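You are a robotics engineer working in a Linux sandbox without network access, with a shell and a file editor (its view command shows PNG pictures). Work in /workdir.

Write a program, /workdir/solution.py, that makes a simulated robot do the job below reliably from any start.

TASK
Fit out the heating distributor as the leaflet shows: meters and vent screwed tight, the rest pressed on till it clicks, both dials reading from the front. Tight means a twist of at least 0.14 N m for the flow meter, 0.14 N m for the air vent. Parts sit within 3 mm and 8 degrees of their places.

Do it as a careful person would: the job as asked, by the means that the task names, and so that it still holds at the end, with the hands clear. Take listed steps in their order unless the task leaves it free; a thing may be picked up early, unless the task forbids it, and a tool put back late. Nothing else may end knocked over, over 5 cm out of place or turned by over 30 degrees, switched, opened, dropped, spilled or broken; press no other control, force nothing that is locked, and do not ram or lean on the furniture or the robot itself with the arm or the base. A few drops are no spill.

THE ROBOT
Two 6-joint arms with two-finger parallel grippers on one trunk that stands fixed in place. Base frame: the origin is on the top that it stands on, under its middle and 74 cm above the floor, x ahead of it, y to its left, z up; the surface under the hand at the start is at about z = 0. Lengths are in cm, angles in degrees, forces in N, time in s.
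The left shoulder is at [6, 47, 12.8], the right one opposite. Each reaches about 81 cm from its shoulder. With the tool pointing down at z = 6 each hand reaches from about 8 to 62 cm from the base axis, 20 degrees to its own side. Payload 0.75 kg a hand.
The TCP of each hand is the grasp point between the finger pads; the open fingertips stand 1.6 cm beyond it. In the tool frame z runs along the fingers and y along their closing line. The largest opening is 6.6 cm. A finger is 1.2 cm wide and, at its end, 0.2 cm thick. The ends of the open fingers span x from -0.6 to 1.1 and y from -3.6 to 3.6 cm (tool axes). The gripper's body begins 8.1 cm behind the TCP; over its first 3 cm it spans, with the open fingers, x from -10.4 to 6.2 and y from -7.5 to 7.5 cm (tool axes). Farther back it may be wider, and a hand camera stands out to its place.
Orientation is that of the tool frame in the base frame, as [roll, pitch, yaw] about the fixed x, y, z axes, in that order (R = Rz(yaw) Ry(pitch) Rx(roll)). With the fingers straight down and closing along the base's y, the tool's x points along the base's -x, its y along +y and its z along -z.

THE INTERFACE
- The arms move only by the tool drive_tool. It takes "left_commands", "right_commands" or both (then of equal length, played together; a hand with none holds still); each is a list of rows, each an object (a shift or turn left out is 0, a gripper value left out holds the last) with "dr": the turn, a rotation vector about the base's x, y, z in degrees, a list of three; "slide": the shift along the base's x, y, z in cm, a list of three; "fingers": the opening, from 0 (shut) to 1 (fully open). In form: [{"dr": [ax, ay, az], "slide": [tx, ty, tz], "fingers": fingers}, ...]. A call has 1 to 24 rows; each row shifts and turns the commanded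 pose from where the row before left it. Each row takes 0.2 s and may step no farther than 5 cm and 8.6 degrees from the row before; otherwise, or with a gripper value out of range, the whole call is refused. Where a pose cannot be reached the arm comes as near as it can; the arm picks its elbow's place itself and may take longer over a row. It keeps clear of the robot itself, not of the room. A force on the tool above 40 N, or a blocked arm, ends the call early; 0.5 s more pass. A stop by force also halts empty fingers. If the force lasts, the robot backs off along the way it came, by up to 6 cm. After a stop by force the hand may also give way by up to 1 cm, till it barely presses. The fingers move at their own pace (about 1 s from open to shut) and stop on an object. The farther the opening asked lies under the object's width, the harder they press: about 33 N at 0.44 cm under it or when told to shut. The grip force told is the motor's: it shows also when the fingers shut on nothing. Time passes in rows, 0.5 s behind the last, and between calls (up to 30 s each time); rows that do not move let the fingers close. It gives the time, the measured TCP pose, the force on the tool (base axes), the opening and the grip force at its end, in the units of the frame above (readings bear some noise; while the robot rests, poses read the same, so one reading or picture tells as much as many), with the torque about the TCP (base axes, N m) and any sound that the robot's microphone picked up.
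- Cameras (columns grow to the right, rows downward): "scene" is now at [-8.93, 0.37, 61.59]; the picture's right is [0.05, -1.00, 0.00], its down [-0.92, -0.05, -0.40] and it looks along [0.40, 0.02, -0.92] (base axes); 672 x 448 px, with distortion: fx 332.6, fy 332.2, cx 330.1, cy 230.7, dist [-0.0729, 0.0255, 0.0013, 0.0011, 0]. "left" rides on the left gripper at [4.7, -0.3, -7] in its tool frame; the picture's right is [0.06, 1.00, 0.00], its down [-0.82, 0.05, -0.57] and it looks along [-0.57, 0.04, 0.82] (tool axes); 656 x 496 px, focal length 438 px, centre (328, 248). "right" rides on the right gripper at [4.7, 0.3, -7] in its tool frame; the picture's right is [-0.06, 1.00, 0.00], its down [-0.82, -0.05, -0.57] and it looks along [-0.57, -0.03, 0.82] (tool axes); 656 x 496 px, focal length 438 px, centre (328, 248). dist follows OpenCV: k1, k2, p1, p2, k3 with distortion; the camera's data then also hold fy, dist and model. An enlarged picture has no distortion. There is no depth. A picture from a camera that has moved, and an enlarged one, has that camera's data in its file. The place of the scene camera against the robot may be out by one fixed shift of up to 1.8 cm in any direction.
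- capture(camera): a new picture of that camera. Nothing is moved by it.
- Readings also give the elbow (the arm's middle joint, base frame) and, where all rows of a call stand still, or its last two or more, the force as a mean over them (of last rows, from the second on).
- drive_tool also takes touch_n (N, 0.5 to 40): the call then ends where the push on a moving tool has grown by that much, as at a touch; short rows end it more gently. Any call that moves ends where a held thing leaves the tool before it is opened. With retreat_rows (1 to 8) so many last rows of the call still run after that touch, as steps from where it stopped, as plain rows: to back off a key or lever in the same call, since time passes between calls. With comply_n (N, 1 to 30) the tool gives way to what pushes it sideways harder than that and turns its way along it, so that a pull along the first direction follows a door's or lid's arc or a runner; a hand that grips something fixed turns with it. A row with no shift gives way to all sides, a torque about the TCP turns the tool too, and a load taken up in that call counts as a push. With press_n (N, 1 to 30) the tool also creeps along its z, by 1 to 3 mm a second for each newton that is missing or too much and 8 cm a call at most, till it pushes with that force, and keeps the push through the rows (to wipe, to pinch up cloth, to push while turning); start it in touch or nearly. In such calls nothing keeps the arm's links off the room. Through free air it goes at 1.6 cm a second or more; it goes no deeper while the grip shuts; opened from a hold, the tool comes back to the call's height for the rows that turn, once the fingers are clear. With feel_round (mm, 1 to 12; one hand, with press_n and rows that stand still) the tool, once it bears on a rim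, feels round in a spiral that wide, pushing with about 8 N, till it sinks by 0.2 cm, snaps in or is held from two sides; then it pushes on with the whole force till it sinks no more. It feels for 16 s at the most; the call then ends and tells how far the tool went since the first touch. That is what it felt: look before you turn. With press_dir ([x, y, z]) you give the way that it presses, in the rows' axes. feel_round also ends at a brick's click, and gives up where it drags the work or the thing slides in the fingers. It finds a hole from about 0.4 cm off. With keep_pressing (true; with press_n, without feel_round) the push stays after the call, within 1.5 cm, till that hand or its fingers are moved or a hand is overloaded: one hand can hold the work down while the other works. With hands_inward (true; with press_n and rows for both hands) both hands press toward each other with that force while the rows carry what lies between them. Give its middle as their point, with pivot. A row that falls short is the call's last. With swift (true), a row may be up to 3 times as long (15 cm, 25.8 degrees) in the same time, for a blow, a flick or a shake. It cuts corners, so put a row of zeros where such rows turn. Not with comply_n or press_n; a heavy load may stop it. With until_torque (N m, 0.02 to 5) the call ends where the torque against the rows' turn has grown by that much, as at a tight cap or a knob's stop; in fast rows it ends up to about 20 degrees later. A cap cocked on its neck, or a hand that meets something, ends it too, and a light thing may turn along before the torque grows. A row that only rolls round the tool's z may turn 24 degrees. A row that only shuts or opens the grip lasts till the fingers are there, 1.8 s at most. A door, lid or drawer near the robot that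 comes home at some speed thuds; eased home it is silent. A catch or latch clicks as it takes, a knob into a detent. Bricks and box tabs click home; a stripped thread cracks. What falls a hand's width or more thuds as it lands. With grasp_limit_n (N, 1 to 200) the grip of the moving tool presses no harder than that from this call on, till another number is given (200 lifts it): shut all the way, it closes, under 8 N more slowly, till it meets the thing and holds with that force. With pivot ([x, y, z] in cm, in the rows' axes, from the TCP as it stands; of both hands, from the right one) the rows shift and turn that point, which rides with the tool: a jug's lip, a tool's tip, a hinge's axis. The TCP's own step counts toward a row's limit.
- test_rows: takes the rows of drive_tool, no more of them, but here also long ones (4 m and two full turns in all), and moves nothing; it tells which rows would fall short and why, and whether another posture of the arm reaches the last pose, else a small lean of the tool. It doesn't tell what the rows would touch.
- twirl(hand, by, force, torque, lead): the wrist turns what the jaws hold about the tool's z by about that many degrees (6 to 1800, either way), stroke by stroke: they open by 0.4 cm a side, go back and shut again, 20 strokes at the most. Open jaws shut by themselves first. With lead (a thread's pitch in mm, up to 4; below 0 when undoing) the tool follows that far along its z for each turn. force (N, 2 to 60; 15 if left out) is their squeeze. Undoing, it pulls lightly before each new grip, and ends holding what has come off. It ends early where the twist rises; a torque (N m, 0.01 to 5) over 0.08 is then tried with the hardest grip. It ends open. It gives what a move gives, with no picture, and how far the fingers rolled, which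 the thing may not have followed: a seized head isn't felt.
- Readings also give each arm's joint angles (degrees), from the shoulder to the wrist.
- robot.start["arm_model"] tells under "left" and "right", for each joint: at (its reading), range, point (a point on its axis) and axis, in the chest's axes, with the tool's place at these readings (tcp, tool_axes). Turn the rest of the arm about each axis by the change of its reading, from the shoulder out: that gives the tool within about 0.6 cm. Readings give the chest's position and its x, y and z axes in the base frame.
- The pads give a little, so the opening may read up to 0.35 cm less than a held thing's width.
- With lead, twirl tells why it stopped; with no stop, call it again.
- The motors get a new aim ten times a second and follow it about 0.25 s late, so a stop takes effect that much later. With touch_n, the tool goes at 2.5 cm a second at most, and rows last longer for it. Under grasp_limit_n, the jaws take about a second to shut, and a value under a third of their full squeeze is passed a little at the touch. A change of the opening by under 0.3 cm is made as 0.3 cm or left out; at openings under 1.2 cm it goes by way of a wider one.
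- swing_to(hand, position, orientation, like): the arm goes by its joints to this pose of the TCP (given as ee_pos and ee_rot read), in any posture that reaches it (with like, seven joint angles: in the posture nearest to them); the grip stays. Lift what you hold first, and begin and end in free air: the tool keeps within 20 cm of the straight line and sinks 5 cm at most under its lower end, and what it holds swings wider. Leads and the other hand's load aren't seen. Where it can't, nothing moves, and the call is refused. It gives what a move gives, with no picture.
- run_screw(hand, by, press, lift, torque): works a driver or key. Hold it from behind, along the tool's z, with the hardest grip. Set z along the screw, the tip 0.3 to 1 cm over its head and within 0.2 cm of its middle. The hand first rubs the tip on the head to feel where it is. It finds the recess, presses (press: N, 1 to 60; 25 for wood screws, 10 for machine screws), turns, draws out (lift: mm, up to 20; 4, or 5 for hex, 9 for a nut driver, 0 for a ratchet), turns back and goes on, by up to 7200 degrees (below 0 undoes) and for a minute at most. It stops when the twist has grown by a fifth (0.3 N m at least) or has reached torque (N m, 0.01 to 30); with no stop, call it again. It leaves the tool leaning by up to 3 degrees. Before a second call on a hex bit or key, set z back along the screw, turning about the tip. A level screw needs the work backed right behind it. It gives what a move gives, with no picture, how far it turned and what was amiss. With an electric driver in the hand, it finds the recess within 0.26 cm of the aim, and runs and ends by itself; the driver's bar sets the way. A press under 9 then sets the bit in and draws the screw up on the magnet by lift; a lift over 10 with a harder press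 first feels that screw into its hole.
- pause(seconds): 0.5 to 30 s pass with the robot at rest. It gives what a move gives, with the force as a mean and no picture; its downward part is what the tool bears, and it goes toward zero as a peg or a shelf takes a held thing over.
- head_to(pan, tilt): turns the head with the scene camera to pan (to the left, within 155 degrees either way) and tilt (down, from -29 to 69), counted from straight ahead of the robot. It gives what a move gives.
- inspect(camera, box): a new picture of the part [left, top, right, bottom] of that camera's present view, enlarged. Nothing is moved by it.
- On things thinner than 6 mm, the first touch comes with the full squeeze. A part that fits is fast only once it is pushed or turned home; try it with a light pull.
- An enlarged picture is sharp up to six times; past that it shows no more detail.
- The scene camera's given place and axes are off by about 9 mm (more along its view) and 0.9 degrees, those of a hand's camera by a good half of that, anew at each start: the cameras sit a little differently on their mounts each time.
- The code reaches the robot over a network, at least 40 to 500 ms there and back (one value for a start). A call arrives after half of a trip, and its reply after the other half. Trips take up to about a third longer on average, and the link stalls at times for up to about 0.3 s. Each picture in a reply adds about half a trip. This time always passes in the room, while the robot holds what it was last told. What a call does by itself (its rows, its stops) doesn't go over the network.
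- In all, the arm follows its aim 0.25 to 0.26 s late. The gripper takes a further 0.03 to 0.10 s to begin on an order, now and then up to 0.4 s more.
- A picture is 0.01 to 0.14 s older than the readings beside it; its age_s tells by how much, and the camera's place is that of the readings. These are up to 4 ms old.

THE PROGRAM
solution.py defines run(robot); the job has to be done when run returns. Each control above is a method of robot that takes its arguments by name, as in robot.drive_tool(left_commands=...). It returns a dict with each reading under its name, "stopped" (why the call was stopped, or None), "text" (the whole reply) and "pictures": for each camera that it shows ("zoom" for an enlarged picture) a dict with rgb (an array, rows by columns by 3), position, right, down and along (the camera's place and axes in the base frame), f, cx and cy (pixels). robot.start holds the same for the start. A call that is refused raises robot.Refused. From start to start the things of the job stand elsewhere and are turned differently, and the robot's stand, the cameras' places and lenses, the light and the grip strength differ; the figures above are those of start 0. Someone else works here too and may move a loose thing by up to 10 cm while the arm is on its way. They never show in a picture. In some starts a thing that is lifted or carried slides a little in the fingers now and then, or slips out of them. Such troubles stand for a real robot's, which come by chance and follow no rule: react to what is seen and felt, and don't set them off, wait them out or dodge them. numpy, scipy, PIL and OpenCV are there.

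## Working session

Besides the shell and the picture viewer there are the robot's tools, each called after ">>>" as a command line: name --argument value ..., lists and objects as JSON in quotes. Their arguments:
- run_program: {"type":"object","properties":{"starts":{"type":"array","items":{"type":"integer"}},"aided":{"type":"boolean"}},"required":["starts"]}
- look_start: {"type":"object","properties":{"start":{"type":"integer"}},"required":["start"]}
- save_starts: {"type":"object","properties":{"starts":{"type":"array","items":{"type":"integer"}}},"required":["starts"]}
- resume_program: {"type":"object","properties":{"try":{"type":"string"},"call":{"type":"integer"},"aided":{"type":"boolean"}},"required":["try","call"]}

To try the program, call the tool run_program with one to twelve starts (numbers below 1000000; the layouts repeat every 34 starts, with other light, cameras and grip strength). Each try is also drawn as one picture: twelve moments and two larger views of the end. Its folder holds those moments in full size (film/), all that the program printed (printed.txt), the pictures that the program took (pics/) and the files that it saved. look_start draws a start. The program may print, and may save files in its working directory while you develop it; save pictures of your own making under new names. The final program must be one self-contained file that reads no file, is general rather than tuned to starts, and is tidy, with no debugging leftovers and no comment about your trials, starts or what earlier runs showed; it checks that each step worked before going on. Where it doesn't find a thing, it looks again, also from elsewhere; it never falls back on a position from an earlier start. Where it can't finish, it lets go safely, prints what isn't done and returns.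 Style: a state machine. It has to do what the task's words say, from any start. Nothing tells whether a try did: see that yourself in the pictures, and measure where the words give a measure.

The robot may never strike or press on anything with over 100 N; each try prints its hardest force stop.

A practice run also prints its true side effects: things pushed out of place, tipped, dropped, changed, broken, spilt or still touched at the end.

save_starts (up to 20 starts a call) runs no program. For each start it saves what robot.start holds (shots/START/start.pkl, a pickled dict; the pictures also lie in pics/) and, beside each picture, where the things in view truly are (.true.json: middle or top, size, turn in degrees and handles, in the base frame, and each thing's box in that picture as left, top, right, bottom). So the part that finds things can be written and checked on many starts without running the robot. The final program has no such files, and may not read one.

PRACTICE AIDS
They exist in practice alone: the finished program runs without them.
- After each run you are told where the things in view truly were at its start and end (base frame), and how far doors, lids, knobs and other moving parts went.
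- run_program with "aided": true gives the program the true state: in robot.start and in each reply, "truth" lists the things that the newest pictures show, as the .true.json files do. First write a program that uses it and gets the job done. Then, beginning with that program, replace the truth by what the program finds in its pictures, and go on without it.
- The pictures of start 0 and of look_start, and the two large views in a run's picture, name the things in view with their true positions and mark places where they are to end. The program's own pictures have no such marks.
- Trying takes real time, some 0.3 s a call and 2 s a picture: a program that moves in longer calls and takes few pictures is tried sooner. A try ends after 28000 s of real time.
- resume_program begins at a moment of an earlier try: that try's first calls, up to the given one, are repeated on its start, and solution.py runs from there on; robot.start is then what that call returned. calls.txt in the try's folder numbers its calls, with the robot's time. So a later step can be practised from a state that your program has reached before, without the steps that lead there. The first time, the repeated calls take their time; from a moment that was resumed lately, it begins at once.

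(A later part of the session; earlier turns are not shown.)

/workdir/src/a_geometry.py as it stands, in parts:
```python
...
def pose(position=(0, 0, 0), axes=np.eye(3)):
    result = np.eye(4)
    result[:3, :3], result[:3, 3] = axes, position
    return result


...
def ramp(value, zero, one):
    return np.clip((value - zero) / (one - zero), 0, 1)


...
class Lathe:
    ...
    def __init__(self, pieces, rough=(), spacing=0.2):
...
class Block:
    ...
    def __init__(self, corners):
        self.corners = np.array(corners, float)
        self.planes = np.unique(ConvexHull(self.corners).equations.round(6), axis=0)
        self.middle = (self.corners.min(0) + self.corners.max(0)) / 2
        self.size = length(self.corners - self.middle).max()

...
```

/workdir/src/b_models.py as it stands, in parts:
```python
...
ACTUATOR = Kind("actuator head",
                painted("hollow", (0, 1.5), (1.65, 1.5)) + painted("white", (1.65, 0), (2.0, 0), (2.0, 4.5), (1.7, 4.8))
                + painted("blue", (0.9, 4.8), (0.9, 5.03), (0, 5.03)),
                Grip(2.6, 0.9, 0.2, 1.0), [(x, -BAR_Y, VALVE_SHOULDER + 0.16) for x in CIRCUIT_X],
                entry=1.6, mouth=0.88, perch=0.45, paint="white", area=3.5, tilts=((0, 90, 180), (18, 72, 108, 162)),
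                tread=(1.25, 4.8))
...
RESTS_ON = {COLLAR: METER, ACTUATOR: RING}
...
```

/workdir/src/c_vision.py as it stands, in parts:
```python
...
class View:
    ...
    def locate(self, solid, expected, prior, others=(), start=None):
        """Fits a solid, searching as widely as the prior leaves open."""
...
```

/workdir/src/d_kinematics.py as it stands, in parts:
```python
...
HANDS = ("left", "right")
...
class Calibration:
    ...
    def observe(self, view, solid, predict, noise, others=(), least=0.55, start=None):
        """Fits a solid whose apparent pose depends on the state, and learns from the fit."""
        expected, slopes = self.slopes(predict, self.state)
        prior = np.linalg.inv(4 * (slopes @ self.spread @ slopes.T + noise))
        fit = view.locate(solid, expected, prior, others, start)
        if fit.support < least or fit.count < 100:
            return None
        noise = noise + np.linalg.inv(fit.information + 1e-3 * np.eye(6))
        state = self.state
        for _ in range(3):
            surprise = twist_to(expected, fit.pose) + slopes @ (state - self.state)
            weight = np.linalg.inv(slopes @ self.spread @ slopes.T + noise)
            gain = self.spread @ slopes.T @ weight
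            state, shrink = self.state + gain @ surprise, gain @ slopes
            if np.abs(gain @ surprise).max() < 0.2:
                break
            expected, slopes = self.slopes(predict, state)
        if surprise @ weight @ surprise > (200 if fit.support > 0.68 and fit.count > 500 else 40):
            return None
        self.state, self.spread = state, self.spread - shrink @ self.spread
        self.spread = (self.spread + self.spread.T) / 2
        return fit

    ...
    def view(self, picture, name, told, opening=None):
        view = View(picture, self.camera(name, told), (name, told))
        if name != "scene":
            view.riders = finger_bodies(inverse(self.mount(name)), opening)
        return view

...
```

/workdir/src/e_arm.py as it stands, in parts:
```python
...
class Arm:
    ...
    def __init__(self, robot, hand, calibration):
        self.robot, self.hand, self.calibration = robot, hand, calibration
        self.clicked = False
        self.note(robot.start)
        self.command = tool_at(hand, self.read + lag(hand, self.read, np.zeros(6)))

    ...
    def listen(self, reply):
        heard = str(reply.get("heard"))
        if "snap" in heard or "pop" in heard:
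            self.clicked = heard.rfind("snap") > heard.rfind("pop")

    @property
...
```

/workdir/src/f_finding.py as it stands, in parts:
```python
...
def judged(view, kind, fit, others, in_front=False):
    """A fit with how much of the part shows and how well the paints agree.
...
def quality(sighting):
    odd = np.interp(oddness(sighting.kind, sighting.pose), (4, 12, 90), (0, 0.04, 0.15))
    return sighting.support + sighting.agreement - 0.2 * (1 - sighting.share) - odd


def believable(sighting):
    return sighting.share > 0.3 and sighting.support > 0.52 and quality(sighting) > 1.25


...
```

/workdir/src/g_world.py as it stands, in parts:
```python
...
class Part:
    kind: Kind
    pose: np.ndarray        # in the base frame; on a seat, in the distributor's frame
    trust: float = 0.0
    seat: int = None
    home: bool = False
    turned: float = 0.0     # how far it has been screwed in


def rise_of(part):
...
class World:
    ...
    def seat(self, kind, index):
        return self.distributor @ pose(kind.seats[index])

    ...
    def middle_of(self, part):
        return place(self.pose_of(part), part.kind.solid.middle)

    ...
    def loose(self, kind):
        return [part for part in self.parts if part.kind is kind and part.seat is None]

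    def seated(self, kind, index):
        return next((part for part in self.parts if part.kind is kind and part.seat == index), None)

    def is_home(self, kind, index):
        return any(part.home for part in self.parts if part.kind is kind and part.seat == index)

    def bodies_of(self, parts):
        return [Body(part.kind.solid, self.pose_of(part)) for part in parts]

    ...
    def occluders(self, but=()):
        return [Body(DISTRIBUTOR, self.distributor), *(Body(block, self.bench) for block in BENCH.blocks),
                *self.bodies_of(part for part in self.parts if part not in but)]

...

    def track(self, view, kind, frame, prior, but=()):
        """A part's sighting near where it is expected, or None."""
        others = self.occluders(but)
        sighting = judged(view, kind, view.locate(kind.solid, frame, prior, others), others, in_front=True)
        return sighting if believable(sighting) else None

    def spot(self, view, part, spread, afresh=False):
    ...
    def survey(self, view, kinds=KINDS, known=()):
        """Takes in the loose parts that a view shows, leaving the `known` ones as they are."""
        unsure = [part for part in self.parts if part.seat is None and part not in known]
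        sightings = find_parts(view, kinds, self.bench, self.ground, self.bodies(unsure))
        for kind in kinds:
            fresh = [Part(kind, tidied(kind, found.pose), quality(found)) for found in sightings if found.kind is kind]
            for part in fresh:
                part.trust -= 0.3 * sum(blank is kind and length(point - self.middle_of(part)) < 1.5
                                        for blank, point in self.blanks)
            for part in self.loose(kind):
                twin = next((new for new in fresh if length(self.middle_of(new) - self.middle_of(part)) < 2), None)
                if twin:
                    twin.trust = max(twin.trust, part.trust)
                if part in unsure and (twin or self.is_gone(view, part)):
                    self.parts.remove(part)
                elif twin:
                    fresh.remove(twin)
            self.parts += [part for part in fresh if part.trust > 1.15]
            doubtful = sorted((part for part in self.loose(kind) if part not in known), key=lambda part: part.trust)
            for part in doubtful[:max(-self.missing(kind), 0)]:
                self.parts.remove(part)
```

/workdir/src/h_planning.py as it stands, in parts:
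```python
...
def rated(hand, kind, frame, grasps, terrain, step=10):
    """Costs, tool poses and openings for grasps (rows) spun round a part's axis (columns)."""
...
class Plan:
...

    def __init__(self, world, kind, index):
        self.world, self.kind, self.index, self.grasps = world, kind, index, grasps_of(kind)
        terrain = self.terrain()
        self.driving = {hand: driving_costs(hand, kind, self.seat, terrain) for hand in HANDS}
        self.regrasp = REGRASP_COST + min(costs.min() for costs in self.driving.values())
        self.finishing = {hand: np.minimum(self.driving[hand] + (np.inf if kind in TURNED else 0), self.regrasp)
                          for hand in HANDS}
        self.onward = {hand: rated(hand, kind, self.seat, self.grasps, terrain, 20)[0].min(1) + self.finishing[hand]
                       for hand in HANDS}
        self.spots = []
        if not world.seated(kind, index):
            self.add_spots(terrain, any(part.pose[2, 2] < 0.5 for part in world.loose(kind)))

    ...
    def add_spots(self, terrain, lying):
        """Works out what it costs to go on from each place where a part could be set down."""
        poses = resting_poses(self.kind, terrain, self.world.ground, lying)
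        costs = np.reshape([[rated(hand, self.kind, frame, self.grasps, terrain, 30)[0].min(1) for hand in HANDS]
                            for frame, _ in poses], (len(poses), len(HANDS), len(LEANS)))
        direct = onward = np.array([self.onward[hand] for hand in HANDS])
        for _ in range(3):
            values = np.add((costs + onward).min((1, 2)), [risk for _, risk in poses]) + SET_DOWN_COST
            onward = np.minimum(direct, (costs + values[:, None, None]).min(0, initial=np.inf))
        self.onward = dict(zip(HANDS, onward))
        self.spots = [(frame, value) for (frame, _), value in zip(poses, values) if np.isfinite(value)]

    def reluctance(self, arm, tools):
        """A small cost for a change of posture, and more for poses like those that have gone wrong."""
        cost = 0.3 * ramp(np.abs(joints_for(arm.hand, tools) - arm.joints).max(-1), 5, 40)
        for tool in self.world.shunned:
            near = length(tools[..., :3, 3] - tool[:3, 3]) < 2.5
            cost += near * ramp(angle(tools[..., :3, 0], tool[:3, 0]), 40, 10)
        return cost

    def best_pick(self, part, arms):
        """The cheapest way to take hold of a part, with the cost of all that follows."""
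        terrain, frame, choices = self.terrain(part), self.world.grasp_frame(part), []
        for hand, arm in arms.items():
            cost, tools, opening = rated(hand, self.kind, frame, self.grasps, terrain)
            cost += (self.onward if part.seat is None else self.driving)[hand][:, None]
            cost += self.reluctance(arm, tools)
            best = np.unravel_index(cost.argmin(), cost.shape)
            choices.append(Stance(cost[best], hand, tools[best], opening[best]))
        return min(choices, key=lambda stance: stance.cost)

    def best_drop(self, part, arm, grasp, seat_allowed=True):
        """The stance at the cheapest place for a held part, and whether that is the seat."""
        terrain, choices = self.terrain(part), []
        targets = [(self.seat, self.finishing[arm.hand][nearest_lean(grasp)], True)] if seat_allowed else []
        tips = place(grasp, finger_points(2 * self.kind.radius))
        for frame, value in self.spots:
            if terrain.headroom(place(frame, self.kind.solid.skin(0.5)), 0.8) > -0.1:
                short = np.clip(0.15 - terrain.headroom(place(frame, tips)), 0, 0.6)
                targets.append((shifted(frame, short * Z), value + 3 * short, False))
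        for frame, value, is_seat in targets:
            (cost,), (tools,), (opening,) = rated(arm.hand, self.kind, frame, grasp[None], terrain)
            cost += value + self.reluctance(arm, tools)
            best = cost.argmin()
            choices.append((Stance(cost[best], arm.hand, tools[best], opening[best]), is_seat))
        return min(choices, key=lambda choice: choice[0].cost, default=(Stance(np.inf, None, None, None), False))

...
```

View /workdir/start0/pics/000_scene.png

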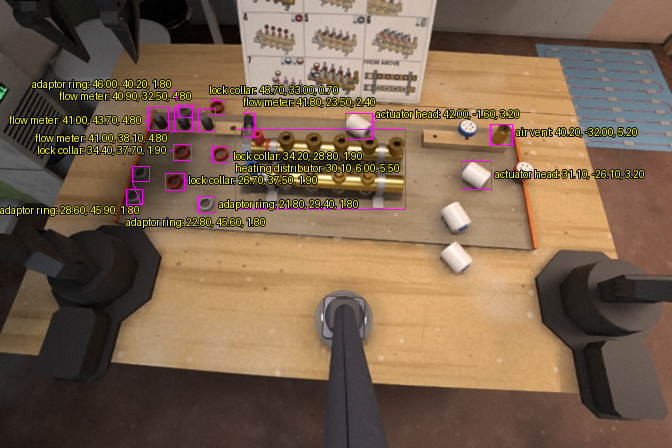

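```bash
cd /workdir && ls runs | tail -30 | tr '\n' ' '; df -h . | tail -1; W=150 ./L 17 13 | grep -v "^ settle\|^ down\|^ push" | head -120
```

```text
014_start6 014_start7 014_start9 015_start0 015_start2 015_start3 015_start6 016_start0 016_start2 016_start3 016_start5 017_start0 017_start13 017_start2 017_start3 017_start4 017_start6 018_start0 018_start2 018_start6 019_start0 019_start13 019_start2 019_start3 019_start6 020_start0 020_start13 020_start2 020_start3 020_start6 /dev/vda        252G  3.2G   78G   4% /
GET_BEARINGS #0 t0 cpu0 None left sb0.0
 survey scene [4, 1, 4, 4, 4, 1, 1] missing [0, 0, 0, 0, 0, 0, 0]
 survey scene [4, 1, 4, 4, 4, 1, 1] missing [0, 0, 0, 0, 0, 0, 0]
CHOOSE #27 t54 cpu11 None right sb0.0
APPROACH #27 t54 cpu11 ('red dial', 0) right sb0.0 at [38.8 -49.59 1.65] tilt 0 cost 4.4 right slant 30 open 5.1 elbow 111
 D 0.75 1355 [-0.18 -0.2 -0.05 0.01 0.02 0.08]
 spot #29 True sup 0.90 agr 0.98 shr 1.00 moved [-0.24 -0.05 -0.03] 0 tilt 0 
PICK #29 t62 cpu11 ('red dial', 0) right sb0.0 at [38.56 -49.63 1.62] tilt 0 cost 4.2 right slant 30 open 5.1 elbow 111
 D 0.77 1211 [0. -0.22 0.16 0.1 -0.03 -0.03]
 spot #31 True sup 0.85 agr 0.97 shr 1.00 moved [-0.02 -0.03 0.11] 0 tilt 0 
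 shut #34 tool moved [0.02 -0.02 -0.03] F [-0.7, 0.3, -0.5] T [-0.01, -0.22, -0.11] w 3.85/32
 D 0.76 1287 [0.17 -0.06 -0.16 -0.07 -0.12 -0.04]
 hold #36 True sup 0.81 agr 0.95 shr 1.00 moved [0.07 -0.01 0.04] turn 1.2 grip [0.26 -0.02 0.95] w 3.85 
CARRY #36 t70 cpu12 ('red dial', 0) right sb0.0
 D none
 hold #39 True sup 0.77 agr 0.87 shr 1.00 moved [0.02 0. -0.01] turn 0.1 grip [0.28 -0.01 0.94] w 3.85 
PERCH #39 t79 cpu12 ('red dial', 0) right sb0.0 at [35.48 7.59 12.86] tilt 0 cost 3.1 right slant 29 open 5.1 elbow 61
 D none
 hold #42 True sup 0.77 agr 0.88 shr 1.00 moved [0. 0. -0.01] turn 0.0 grip [0.28 -0.01 0.94] w 3.85 
 D none
 hold #45 True sup 0.80 agr 0.88 shr 1.00 moved [-0.01 -0. 0.] turn 0.2 grip [0.27 -0.01 0.94] w 3.85 
 D none
 hold #51 True sup 0.77 agr 0.87 shr 1.00 moved [0. 0. -0.] turn 0.3 grip [0.28 -0.01 0.94] w 3.85 
 D none
 hold #56 True sup 0.78 agr 0.89 shr 1.00 moved [0. 0. -0.] turn 1.0 grip [0.28 -0.01 0.94] w 3.85 
 D none
 hold #60 True sup 0.77 agr 0.89 shr 1.00 moved [-0. -0. 0.01] turn 0.5 grip [0.27 -0.01 0.95] w 3.85 
 D none
 hold #64 True sup 0.78 agr 0.89 shr 1.00 moved [0. -0. -0.01] turn 0.4 grip [0.28 -0.01 0.94] w 3.85 
 D none
 hold #67 True sup 0.80 agr 0.90 shr 1.00 moved [-0. 0. -0.] turn 0.1 grip [0.27 -0.01 0.94] w 3.85 
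MISHAP #69 perch the red dial doesn't go into its seat
RECOVER #69 t114 cpu13 ('red dial', 0) right sb1.0
 D none
 hold #71 True sup 0.79 agr 0.90 shr 1.00 moved [-0. -0. 0.] turn 0.3 grip [0.27 -0.01 0.94] w 3.85 
CARRY #71 t115 cpu13 ('red dial', 0) right sb1.0
 D none
 hold #73 True sup 0.79 agr 0.89 shr 1.00 moved [-0. 0. 0.] turn 0.1 grip [0.27 -0.01 0.94] w 3.85 
PERCH #73 t118 cpu14 ('red dial', 0) right sb1.0 at [35.7 8.07 12.82] tilt 0 cost 4.0 right slant 31 open 5.1 elbow 65
 D none
 hold #76 True sup 0.78 agr 0.90 shr 1.00 moved [0. 0. -0.] turn 0.1 grip [0.28 -0.01 0.94] w 3.85 
 D none
 hold #79 True sup 0.78 agr 0.89 shr 1.00 moved [0. -0. -0.] turn 0.6 grip [0.28 -0.01 0.93] w 3.85 
 D none
 hold #83 True sup 0.79 agr 0.90 shr 1.00 moved [-0. 0. -0.] turn 0.3 grip [0.27 -0.01 0.93] w 3.85 
 D none
 hold #87 True sup 0.79 agr 0.89 shr 1.00 moved [-0. 0. -0.] turn 0.6 grip [0.27 -0.01 0.93] w 3.85 
 D none
 hold #93 True sup 0.79 agr 0.89 shr 1.00 moved [0. 0. -0.01] turn 0.4 grip [0.27 -0.01 0.92] w 3.85 
 D none
 hold #99 True sup 0.79 agr 0.90 shr 1.00 moved [-0. 0. -0.] turn 1.2 grip [0.27 -0.01 0.92] w 3.85 
 D none
 hold #105 True sup 0.80 agr 0.91 shr 1.00 moved [-0. -0. 0.01] turn 0.0 grip [0.26 -0.01 0.92] w 3.85 
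MISHAP #108 perch the red dial doesn't go into its seat
RECOVER #108 t158 cpu15 ('red dial', 0) right sb2.0
 D none
 hold #110 True sup 0.78 agr 0.91 shr 1.00 moved [-0. -0. -0.] turn 0.4 grip [0.26 -0.01 0.92] w 3.85 
CARRY #110 t160 cpu16 ('red dial', 0) right sb2.0
 D 0.78 162 [-0.06 0.42 0.14 -0.11 0.16 0.09]
 hold #112 True sup 0.80 agr 0.94 shr 1.00 moved [0.01 -0.01 0.] turn 0.3 grip [0.28 -0.02 0.92] w 3.85 
PERCH #112 t164 cpu16 ('red dial', 0) right sb2.0 at [35.16 8.12 13.52] tilt 1 cost 4.4 right slant 35 open 5.1 elbow 55
 hold #115 True sup 0.82 agr 0.95 shr 1.00 moved [0.01 0. -0.01] turn 0.1 grip [0.28 -0.02 0.91] w 3.85 
 spot #123 True sup 0.86 agr 0.98 shr 0.98 moved [-0. 0.08 -0.04] 1 tilt 1 seat [-0.16 -0.04 0.56] 
CHOOSE #123 t177 cpu16 ('red dial', 0) right sb2.0
TURN #123 t177 cpu16 ('red dial', 0) right sb2.0
FACE #124 t182 cpu16 ('red dial', 0) left sb2.0
 spot #126 True sup 0.83 agr 0.98 shr 1.00 moved [0.05 -0.17 0.1] 1 tilt 1 seat [0.04 0. 0.67] 
 misturn -80.36801926567419
 shut #130 tool moved [0.01 0.01 -0.07] F [3.5, -4.0, 0.2] T [0.14, 0.1, 0.0] w 3.85/32
 sweep 80>-0 turned 0 off [0.07 -0.01 0.02] F [2.9, -2.6, -2.0] T [-0.37, -0.25, 0.04] w 3.85/32
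 misturn -0.1382163926472515
PRESS #132 t198 cpu17 ('red dial', 0) left sb2.0
 #134 drive_tool heard: snap
 spot #137 True sup 0.84 agr 0.98 shr 1.00 moved [-0.03 -0.04 0.06] 0 tilt 0 seat [0.03 0.01 0.06] 
CHOOSE #137 t204 cpu17 ('red dial', 0) left sb2.0
APPROACH #137 t204 cpu18 ('blue dial', 0) left sb0.0 at [51.39 -33.91 1.61] tilt 180 cost 13.9 right slant 40 open 5.1 elbow 60
 spot #140 True sup 0.85 agr 0.85 shr 1.00 moved [-0.36 -0.06 -0.17] 0 tilt 180 
PICK #140 t214 cpu18 ('blue dial', 0) right sb0.0 at [51.02 -33.97 1.43] tilt 180 cost 14.2 right slant 40 open 4.9 elbow 61
 spot #142 True sup 0.91 agr 0.91 shr 1.00 moved [0.03 -0.04 0.02] 0 tilt 180 
 shut #146 tool moved [-0.02 -0.02 0.03] F [-6.3, -0.2, -0.2] T [-0.17, -0.36, -0.14] w 3.83/32
 hold #148 True sup 0.91 agr 0.95 shr 1.00 moved [-0.16 -0.02 0.19] turn 0.6 grip [-0.09 -0.02 1.09] w 3.83 
CARRY #148 t224 cpu18 ('blue dial', 0) right sb0.0
 D 0.71 322 [-0.32 0.17 0.26 0.22 0.11 0.11]
 hold #151 True sup 0.90 agr 0.79 shr 1.00 moved [-0.02 0. -0.01] turn 0.2 grip [-0.1 -0.02 1.09] w 3.83 
SET_DOWN #151 t234 cpu19 ('blue dial', 0) right sb0.0 at [10.43 -9.48 4.26] tilt 88 cost 11.3 right slant 50 open 5.1 elbow 129
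 D 0.72 599 [0.16 0.05 -0.2 -0.14 0.07 0.04]
 spot #156 True sup 0.83 agr 0.89 shr 1.00 moved [-0.09 0.37 -0.02] 1 tilt 90 
CHOOSE #156 t240 cpu19 ('blue dial', 0) right sb0.6
APPROACH #156 t240 cpu20 ('blue dial', 0) right sb0.6 at [9.99 -9.03 2.08] tilt 90 cost 5.6 left slant 40 open 5.1 elbow 74
 spot #160 False sup 0.91 agr 0.20 shr 1.00 moved [0. 0. 0.] 0 tilt 90 
LOST #160 t255 cpu20 ('blue dial', 0) left sb0.6
 D 0.82 1860 [0.03 -0.23 -0.01 -0.11 -0.05 -0.17]
 survey scene [4, 1, 4, 4, 4, 0, 1] missing [0, 0, 0, 0, 0, 0, 0]
CHOOSE #170 t264 cpu24 ('blue dial', 0) left sb1.3
APPROACH #170 t264 cpu25 ('blue dial', 0) left sb1.3 at [10.05 -9.3 1.98] tilt 90 cost 5.7 left slant 40 open 5.1 elbow 73
 spot #173 False sup 0.91 agr 0.20 shr 1.00 moved [0. 0. 0.] 0 tilt 90 
LOST #173 t281 cpu25 ('blue dial', 0) left sb1.3
 survey scene [4, 1, 4, 4, 4, 0, 0] missing [0, 0, 0, 0, 0, 0, 1]
CHOOSE #183 t290 cpu29 ('blue dial', 0) left sb2.0
SEARCH #183 t290 cpu29 ('blue dial', 0) left sb2.0
 survey scene [4, 1, 4, 4, 4, 0, 0] missing [0, 0, 0, 0, 0, 0, 1]
 D 0.72 461 [0.22 0.07 0.13 -0.03 -0.05 -0.09]
 D 0.72 1604 [-0.2 0.09 -0.13 -0.02 0.12 0.1]
CHOOSE #220 t354 cpu35 ('blue dial', 0) left sb7.0
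SEARCH #220 t354 cpu35 ('blue dial', 0) left sb7.0
 survey scene [4, 1, 4, 4, 4, 0, 0] missing [0, 0, 0, 0, 0, 0, 1]
 D 0.80 829 [-0.04 0.15 0.07 0.03 -0.04 0.16]
 D 0.81 1623 [-0.01 -0.16 -0.12 -0.04 0.19 -0.12]
 D 0.71 102 [0.28 0.16 -0.01 0.01 -0. 0.03]
 D 0.73 1603 [-0.14 -0.03 -0.07 -0.07 0.1 -0.02]
CHOOSE #258 t413 cpu41 ('blue dial', 0) left sb12.0
SEARCH #258 t413 cpu41 ('blue dial', 0) left sb12.0
 survey scene [4, 1, 4, 4, 4, 0, 0] missing [0, 0, 0, 0, 0, 0, 1]
 D 0.73 457 [0.26 0.17 0.06 -0. -0.02 -0.13]
 D 0.73 1586 [-0.18 -0.05 -0.08 -0.04 0.1 0.01]
CHOOSE #296 t473 cpu47 ('blue dial', 0) left sb17.0
FINISH #296 t473 cpu47 ('blue dial', 0) left sb17.0
END #297 t476 cpu47 mem269 [-0.93 0.1 0.19 2.23 -2.11 1.38 1.13 0.43 -0.39 -2.83 -1.29 -0.69 0.34 0.06 0.27 -0.15 0.54 -0.05 0.14 0.34 -0.3 0.25 -0.35
 -0.36 0.71 31.91 -4.19 -89.72 32.98 -4.92 0.08]
```

```bash
cd /workdir && W=150 ./L 17 3 | grep -v "^ settle\|^ down\|^ push\|^ sweep" | head -90
```

```text
GET_BEARINGS #0 t0 cpu0 None left sb0.0
 survey scene [4, 1, 4, 4, 4, 1, 1] missing [0, 0, 0, 0, 0, 0, 0]
 survey scene [4, 1, 4, 4, 4, 1, 1] missing [0, 0, 0, 0, 0, 0, 0]
CHOOSE #27 t50 cpu13 None right sb0.0
APPROACH #27 t50 cpu13 ('flow meter', 3) right sb0.0 at [42.03 26.86 4.83] tilt 0 cost 5.9 left slant 40 open 3.4 elbow 75
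 spot #30 True sup 0.67 agr 0.81 shr 0.97 moved [-0.04 -0.03 0.21] 0 tilt 0 TRUE [-0.15 0.11 -0.24] tilt 0 yaw -90.0 z [1.4, 8.2]
PICK #30 t63 cpu14 ('flow meter', 3) left sb0.0 at [41.99 26.83 5.04] tilt 0 cost 5.7 left slant 40 open 3.4 elbow 72
 spot #32 True sup 0.64 agr 0.88 shr 0.96 moved [0.06 -0.03 0.02] 0 tilt 0 TRUE [-0.21 0.14 -0.26] tilt 0 yaw -90.0 z [1.4, 8.2]
 shut #37 tool moved [0.07 0. 0.09] F [15.5, -4.3, 1.8] T [0.14, 0.26, -0.11] w 2.23/33
 hold #39 True sup 0.61 agr 0.85 shr 1.00 moved [0.05 0. 0.14] turn 0.9 grip [0.25 -0. 1.13] w 2.23 TRUE [-0.08 0.18 -0.13] tilt 0 yaw -90.0 z [4.6, 1
CARRY #39 t73 cpu14 ('flow meter', 3) left sb0.0
 hold #42 True sup 0.62 agr 0.98 shr 1.00 moved [0.01 0.01 0.] turn 0.4 grip [0.26 0.01 1.13] w 2.23 TRUE [-0.05 0.06 -0.07] tilt 1 yaw 6.0 z [10.4, 1
PERCH #42 t80 cpu14 ('flow meter', 3) left sb0.0 at [35.15 -14.59 13.97] tilt 1 cost 4.3 left slant 40 open 3.4 elbow 52
 hold #45 True sup 0.64 agr 0.97 shr 1.00 moved [0.01 -0.01 -0.01] turn 0.3 grip [0.27 -0. 1.12] w 2.23 TRUE [0.06 -0.02 -0.07] tilt 0 yaw 5.0 z [9.2,
 spot #54 True sup 0.63 agr 0.84 shr 0.98 moved [-0.06 0.05 0.04] 1 tilt 1 seat [-0.09 -0.04 0.56] TRUE [0.06 -0.05 -0.16] tilt 0 yaw 6.0 z [8.3, 15.1
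CHOOSE #54 t93 cpu14 ('flow meter', 3) left sb0.0
TURN #54 t93 cpu15 ('flow meter', 3) left sb0.0
SCREW #55 t99 cpu15 ('flow meter', 3) right sb0.0
 D 0.80 557 [-0.14 0.17 -0.03 -0.01 0.14 0.19]
 spot #58 True sup 0.73 agr 0.87 shr 1.00 moved [0.11 -0.13 0.03] 1 tilt 0 seat [-0.01 0.05 0.59] TRUE [-0.06 0.09 -0.15] tilt 0 yaw 6.0 z [8.3, 15.1]
 shut #61 tool moved [-0.02 0.03 -0.02] F [-1.2, -2.8, -0.6] T [0.27, -0.17, -0.02] w 2.29/16
 shut #71 tool moved [0. -0.04 0.09] F [3.8, 2.2, -0.2] T [-0.04, 0.21, 0.03] w 2.29/15
 shut #83 tool moved [0.06 -0.08 -0.01] F [4.1, 3.1, -0.3] T [-0.21, 0.01, 0.01] w 2.26/16
 shut #92 tool moved [0.05 -0.04 0.02] F [2.7, 2.4, -0.2] T [0.04, 0.13, 0.06] w 2.29/16
 D 0.80 449 [-0. -0.15 -0.07 -0.08 -0.17 0.16]
 spot #101 True sup 0.72 agr 0.86 shr 1.00 moved [0.05 0.01 0.01] 1 tilt 0 seat [0.02 -0.03 0.21] TRUE [0.04 0.13 -0.2] tilt 0 yaw -9.0 z [7.8, 14.6]
CHOOSE #101 t209 cpu16 ('flow meter', 3) right sb0.0
APPROACH #101 t209 cpu16 ('air vent', 0) right sb0.0 at [42.15 -43.38 5.14] tilt 0 cost 2.6 right slant 0 open 3.9 elbow 111
 spot #103 True sup 0.73 agr 0.80 shr 1.00 moved [-0.33 0.07 -0.04] 0 tilt 0 TRUE [0.05 0.1 0.1] tilt 0 yaw -90.0 z [2.2, 8.2]
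PICK #103 t213 cpu16 ('air vent', 0) right sb0.0 at [41.82 -43.31 5.1] tilt 0 cost 2.3 right slant 5 open 3.9 elbow 108
 spot #105 True sup 0.67 agr 0.86 shr 1.00 moved [-0.02 -0.01 0.05] 0 tilt 0 TRUE [0.07 0.11 0.06] tilt 0 yaw -90.0 z [2.2, 8.2]
 shut #108 tool moved [0. -0.03 -0.03] F [0.1, 0.6, 0.4] T [0.06, -0.04, -0.02] w 2.70/33
 hold #110 True sup 0.67 agr 0.86 shr 1.00 moved [0.01 -0.02 -0.03] turn 0.4 grip [0.13 -0.02 0.74] w 2.70 TRUE [0.09 0.16 0.1] tilt 0 yaw -90.0 z [5.
CARRY #110 t220 cpu16 ('air vent', 0) right sb0.0
 hold #112 True sup 0.65 agr 0.81 shr 1.00 moved [0.01 0. -0.02] turn 0.1 grip [0.14 -0.02 0.72] w 2.70 TRUE [-0.04 0.19 -0.08] tilt 0 yaw -54.0 z [10
PERCH #112 t224 cpu17 ('air vent', 0) right sb0.0 at [34.98 -20.24 13.48] tilt 0 cost 2.3 right slant 5 open 3.9 elbow 94
 hold #115 True sup 0.68 agr 0.82 shr 1.00 moved [0. -0. -0.] turn 0.1 grip [0.14 -0.02 0.72] w 2.70 TRUE [-0.05 0.12 -0.08] tilt 0 yaw -54.0 z [9.5, 
 spot #121 True sup 0.77 agr 0.84 shr 1.00 moved [0.08 0.01 0.03] 0 tilt 0 seat [0.05 0.02 0.52] TRUE [-0.01 0.12 0.02] tilt 0 yaw -54.0 z [8.3, 14.3]
CHOOSE #121 t233 cpu17 ('air vent', 0) right sb0.0
TURN #121 t233 cpu17 ('air vent', 0) right sb0.0
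SCREW #121 t233 cpu17 ('air vent', 0) right sb0.0
 spot #123 True sup 0.74 agr 0.86 shr 1.00 moved [0.04 0.03 0.01] 0 tilt 0 seat [-0. 0.05 0.54] TRUE [-0.06 0.1 -0.04] tilt 0 yaw -54.0 z [8.3, 14.3]
 shut #126 tool moved [-0.03 -0.01 -0.05] F [-0.5, -1.2, 0.1] T [0.19, -0.21, -0.02] w 2.70/16
 shut #136 tool moved [0.02 -0.06 -0.09] F [2.4, -0.2, -0.6] T [0.13, -0.15, -0.09] w 2.70/16
 shut #147 tool moved [0.03 -0.06 -0.08] F [6.7, 6.2, 1.1] T [-0.36, 0.13, -0.02] w 2.70/15
 shut #157 tool moved [0.03 -0.02 0.07] F [5.7, 3.0, 1.2] T [-0.14, 0.25, -0.02] w 2.73/15
 spot #167 True sup 0.73 agr 0.86 shr 1.00 moved [0.05 0. -0.04] 0 tilt 0 seat [0.02 -0.01 0.1] TRUE [0. 0.1 -0.02] tilt 0 yaw -109.0 z [7.8, 13.8]
CHOOSE #167 t344 cpu18 ('air vent', 0) right sb0.0
APPROACH #167 t344 cpu19 ('lock collar', 3) right sb0.0 at [36.91 31.93 1.93] tilt 0 cost 5.3 left slant 0 open 4.5 elbow 118
 spot #170 True sup 0.81 agr 0.99 shr 1.00 moved [0.18 -0.04 -0.07] 0 tilt 0 TRUE [-0. 0.08 0.04] tilt 0 yaw 30.0 z [1.2, 2.5]
PICK #170 t350 cpu19 ('lock collar', 3) left sb0.0 at [37.09 31.89 1.86] tilt 0 cost 5.1 left slant 0 open 4.5 elbow 118
 spot #172 False sup 0.10 agr 0.17 shr 1.00 moved [0. 0. 0.] 0 tilt 0 
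MISHAP #172 pick the lock collar isn't where it was
RECOVER #172 t353 cpu19 ('lock collar', 3) left sb1.0
CHOOSE #174 t356 cpu19 ('lock collar', 3) left sb1.0
APPROACH #174 t356 cpu19 ('lock collar', 3) left sb1.0 at [37.09 31.89 1.86] tilt 0 cost 5.4 left slant 0 open 4.5 elbow 118
 spot #176 False sup 0.08 agr 0.15 shr 1.00 moved [0. 0. 0.] 0 tilt 0 
LOST #176 t359 cpu20 ('lock collar', 3) left sb1.0
 survey scene [3, 0, 4, 4, 4, 1, 1] missing [0, 0, 0, 0, 0, 0, 0]
CHOOSE #185 t364 cpu24 ('lock collar', 3) left sb1.7
APPROACH #185 t364 cpu24 ('lock collar', 3) left sb1.7 at [34.22 31.92 1.82] tilt 0 cost 5.3 left slant 0 open 4.5 elbow 123
 spot #187 True sup 0.81 agr 1.00 shr 1.00 moved [-0.07 -0.04 0.04] 0 tilt 0 TRUE [0.03 0.13 0.03] tilt 0 yaw 30.0 z [1.2, 2.5]
PICK #187 t373 cpu24 ('lock collar', 3) left sb1.7 at [34.14 31.87 1.87] tilt 0 cost 5.1 left slant 0 open 4.5 elbow 123
 spot #189 True sup 0.79 agr 0.99 shr 1.00 moved [0.03 0. 0.09] 0 tilt 0 TRUE [-0. 0.13 -0.06] tilt 0 yaw 30.0 z [1.2, 2.5]
 shut #192 tool moved [-0.02 0.02 -0.02] F [-1.8, 0.6, 0.6] T [-0.17, -0.23, 0.09] w 3.13/33
 hold #194 True sup 0.73 agr 0.99 shr 1.00 moved [0.01 0. -0.03] turn 0.6 grip [0.22 0.01 1.08] w 3.13 TRUE [-0.04 0.19 -0.08] tilt 0 yaw 30.0 z [4.2,
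CARRY #194 t381 cpu25 ('lock collar', 3) left sb1.7
 hold #196 True sup 0.69 agr 0.97 shr 1.00 moved [0. 0. 0.] turn 0.1 grip [0.22 0.01 1.08] w 3.13 TRUE [-0.06 0.03 -0.04] tilt 1 yaw -36.0 z [2.3, 3.7
SET_DOWN #196 t386 cpu25 ('lock collar', 3) left sb1.7 at [12.01 0.09 3.04] tilt 0 cost 5.0 left slant 1 open 4.5 elbow 85
 spot #201 True sup 0.70 agr 0.90 shr 1.00 moved [-0.03 -0.1 -0.15] 0 tilt 0 TRUE [-0.04 0.14 0.17] tilt 0 yaw -36.0 z [0.0, 1.3]
CHOOSE #201 t391 cpu25 ('lock collar', 3) left sb2.3
APPROACH #201 t391 cpu25 ('lock collar', 3) left sb2.3 at [11.98 -0.12 0.53] tilt 0 cost 3.3 right slant 0 open 4.5 elbow 85
 spot #204 True sup 0.79 agr 0.95 shr 1.00 moved [-0.12 0.06 0.27] 0 tilt 0 TRUE [0.08 0.08 -0.1] tilt 0 yaw -36.0 z [0.0, 1.3]
PICK #204 t404 cpu26 ('lock collar', 3) right sb2.3 at [11.86 -0.05 0.8] tilt 0 cost 3.1 right slant 0 open 4.5 elbow 85
 spot #206 True sup 0.77 agr 0.95 shr 1.00 moved [-0.01 0.06 0.05] 0 tilt 0 TRUE [0.08 0.02 -0.16] tilt 0 yaw -36.0 z [0.0, 1.3]
 shut #209 tool moved [0.02 -0.02 -0.05] F [0.9, 1.6, 0.0] T [-0.3, 0.12, -0.01] w 3.16/33
 hold #211 True sup 0.73 agr 0.95 shr 1.00 moved [0. -0.01 -0.07] turn 0.7 grip [0.21 -0.01 1.12] w 3.16 TRUE [0.06 0.01 -0.19] tilt 0 yaw -36.0 z [3.
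CARRY #211 t411 cpu26 ('lock collar', 3) right sb2.3
 hold #213 True sup 0.72 agr 0.97 shr 1.00 moved [-0.01 0. -0.] turn 0.1 grip [0.2 -0. 1.12] w 3.16 TRUE [0.04 0.13 -0.1] tilt 1 yaw -74.0 z [15.8, 17
PERCH #213 t416 cpu26 ('lock collar', 3) right sb2.3 at [34.88 -14.62 16.5] tilt 0 cost 3.1 right slant 1 open 4.5 elbow 89
 hold #216 True sup 0.75 agr 0.98 shr 0.75 moved [-0. 0. 0.01] turn 0.4 grip [0.2 -0. 1.12] w 3.16 TRUE [0.06 0.09 -0.1] tilt 0 yaw -74.0 z [11.5, 12.
PRESS #221 t425 cpu26 ('lock collar', 3) right sb2.3
 #224 drive_tool heard: snap
 spot #227 True sup 0.77 agr 0.95 shr 0.61 moved [0.05 0.01 -0.14] 2 tilt 2 seat [-0.01 0.01 -0.14] TRUE [-0.02 0.08 0.15] tilt 0 yaw -74.0 z [9.0, 10
CHOOSE #227 t431 cpu27 ('lock collar', 3) right sb2.3
FINISH #227 t431 cpu27 ('lock collar', 3) right sb2.3
END #228 t435 cpu27 mem269 [0.33 -0.29 -0.12 -1.43 0.22 0.75 0.31 0.39 -0.4 -1.15 1.01 -2.33 -0.6 0.1 -0.05 -0.2 -0.29 0.17 -0.56 -0.07 0.11 -0.16 0.6
 0.01 0.15 31.34 -5.41 -90.03 32.39 -6.13 0.03]
```

```bash
cd /workdir && python3 - <<'EOF'
import re
def sub(f, a, b, n=1):
    s = open(f).read(); assert s.count(a) >= 1, (f, a); assert n != 1 or s.count(a) == 1, (f, a, s.count(a)); open(f, 'w').write(s.replace(a, b))
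# ---- arm
sub('src/e_arm.py', "        self.clicked = False\n", "        self.clicks = 0     # things heard to snap on, less things heard to pop off\n")
sub('src/e_arm.py', """        if "snap" in heard or "pop" in heard:
            self.clicked = heard.rfind("snap") > heard.rfind("pop")
""", """        self.clicks += heard.count("snap") - heard.count("pop")

    @property
    def clicked(self):
        return self.clicks > 0
""")
# ---- finding
sub('src/f_finding.py', """def believable(sighting):
    return sighting.share > 0.3 and sighting.support > 0.52 and quality(sighting) > 1.25
""", """def believable(sighting, least=1.25):
    return sighting.share > 0.3 and sighting.support > 0.52 and quality(sighting) > least
""")
sub('src/d_kinematics.py', "        if fit.support < least or fit.count < 100:\n", "        if fit.count < 45 or fit.support < least + 0.1 * (fit.count < 100):\n")
# ---- world
sub('src/g_world.py', """    turned: float = 0.0     # how far it has been screwed in
""", """    turned: float = 0.0     # how far it has been screwed in
    refused: tuple = ()     # the seats where it didn't click, once for each time
""")
sub('src/g_world.py', """    def bodies_of(self, parts):""", '''    def is_ready(self, kind, index):
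        return kind not in RESTS_ON or self.is_home(RESTS_ON[kind], index)

    def is_astray(self, part):
        """Whether a part sits where it has just failed to click, or on one that has come loose."""
        sits = part.seat is not None and not part.home
        return sits and (part.balked or not self.is_ready(part.kind, part.seat))

    def mismatch(self, part, index):
        """How unlikely a loose part is to click in a seat.

        The heads look alike, but each clicks on one valve only. They are tried in the order in which they lie.
        """
        if part.kind is not ACTUATOR:
            return 0
        before = sum(other.pose[0, 3] > part.pose[0, 3] for other in self.loose(ACTUATOR))
        turn_of_seat = sum(not self.seated(ACTUATOR, other) for other in range(index))
        return 10 * abs(before - turn_of_seat) + 40 * part.refused.count(index)

    def bodies_of(self, parts):''')
sub('src/g_world.py', """    refused: tuple = ()     # the seats where it didn't click, once for each time
""", """    refused: tuple = ()     # the seats where it didn't click, once for each time
    balked: bool = False    # whether it still sits in the last of them
""")
sub('src/g_world.py', "        before = sum(other.pose[0, 3] > part.pose[0, 3] for other in self.loose(ACTUATOR))", "        before = sum(self.middle_of(other)[0] > self.middle_of(part)[0] for other in self.loose(ACTUATOR))")
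sub('src/g_world.py', '''    def track(self, view, kind, frame, prior, but=()):
        """A part's sighting near where it is expected, or None."""
        others = self.occluders(but)
        sighting = judged(view, kind, view.locate(kind.solid, frame, prior, others), others, in_front=True)
        return sighting if believable(sighting) else None
''', '''    def track(self, view, kind, frame, prior, but=(), least=1.25):
        """A part's sighting near where it is expected, or None. Clear edges make up for paints in shadow."""
        others = self.occluders(but)
        sighting = judged(view, kind, view.locate(kind.solid, frame, prior, others), others, in_front=True)
        return sighting if believable(sighting, 0.85 if sighting.support > 0.8 else least) else None
''')
sub('src/g_world.py', "                    twin.trust = max(twin.trust, part.trust)\n", "                    twin.trust, twin.refused = max(twin.trust, part.trust), part.refused\n")
# ---- planning
sub('src/h_planning.py', '''    def __init__(self, world, kind, index):
        self.world, self.kind''', '''    def __init__(self, world, kind, index, fetch):
        self.world, self.kind''')
sub('src/h_planning.py', """        if not world.seated(kind, index):
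            self.add_spots(""", """        self.still_to_pay = self.driving
        if fetch:
            self.add_spots(""")
sub('src/h_planning.py', "        self.onward = dict(zip(HANDS, onward))\n", "        self.still_to_pay = dict(zip(HANDS, onward))\n")
sub('src/h_planning.py', """        self.onward = {hand: rated(hand, kind, self.seat, self.grasps, terrain, 20)[0].min(1) + self.finishing[hand]
                       for hand in HANDS}
        self.spots = []
        self.still_to_pay = self.driving
""", """        self.spots, self.onward = [], self.driving
""")
sub('src/h_planning.py', "        self.still_to_pay = dict(zip(HANDS, onward))\n", "        self.onward = dict(zip(HANDS, onward))\n")
sub('src/h_planning.py', "        direct = onward = np.array([self.onward[hand] for hand in HANDS])\n", """        direct = onward = np.array([rated(hand, self.kind, self.seat, self.grasps, terrain, 20)[0].min(1)
                                    + self.finishing[hand] for hand in HANDS])
""")
sub('src/h_planning.py', """            cost += (self.onward if part.seat is None else self.driving)[hand][:, None]
            cost += self.reluctance(arm, tools)
""", """            cost += self.onward[hand][:, None] + self.reluctance(arm, tools)
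""")
sub('src/h_planning.py', """            cost += value + self.reluctance(arm, tools)
""", """            cost += value + self.reluctance(arm, tools) + is_seat * self.blindness(tools)
""")
sub('src/h_planning.py', '''    def best_pick(self, part, arms):''', '''    def blindness(self, tools):
        """A cost for poses from which the hand's camera sees little of the distributor."""
        ahead = np.sum((tools[..., :3, 3] - self.world.distributor[:3, 3]) * tools[..., :3, 0] * [1, 1, 0], -1)
        return 1.5 * ramp(ahead, -3, -11)

    def best_pick(self, part, arms):''')
EOF
grep -n "def ramp" -A4 src/a_geometry.py; grep -n "def line" -A5 src/a_geometry.py; head -30 src/a_geometry.py; grep -h "heard" runs/0{17,18,19,20}_start*/log.txt | sed -E 's/.*heard/heard/' | sort | uniq -c
```

```text
118:def ramp(value, zero, one):
119-    return np.clip((value - zero) / (one - zero), 0, 1)
120-
121-
122-def grid(xs, ys):
126:def line(a, b, spacing):
127-    return np.linspace(a, b, max(2, int(np.ceil(np.linalg.norm(np.subtract(a, b)) / spacing)) + 1))
128-
129-
130-# -------------------------------------------------------------------- solids
131-
import functools
import itertools
from collections import Counter, namedtuple
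from contextlib import suppress
from dataclasses import dataclass

import cv2
import numpy as np
from scipy.spatial import ConvexHull
from scipy.spatial.transform import Rotation

cv2.setNumThreads(1)

# ------------------------------------------------------------------ geometry
# Lengths are in cm and angles in degrees. A pose is a 4 x 4 matrix; a twist is a shift
# and a turn (a rotation vector) about the pose's own origin.

X, Y, Z = np.eye(3)


def length(v):
    return np.linalg.norm(v, axis=-1)


def unit(v):
    v = np.asarray(v, float)
    return v / np.maximum(length(v), 1e-12)[..., None]


def angle(a, b):
      3 heard: pop
     29 heard: snap
```

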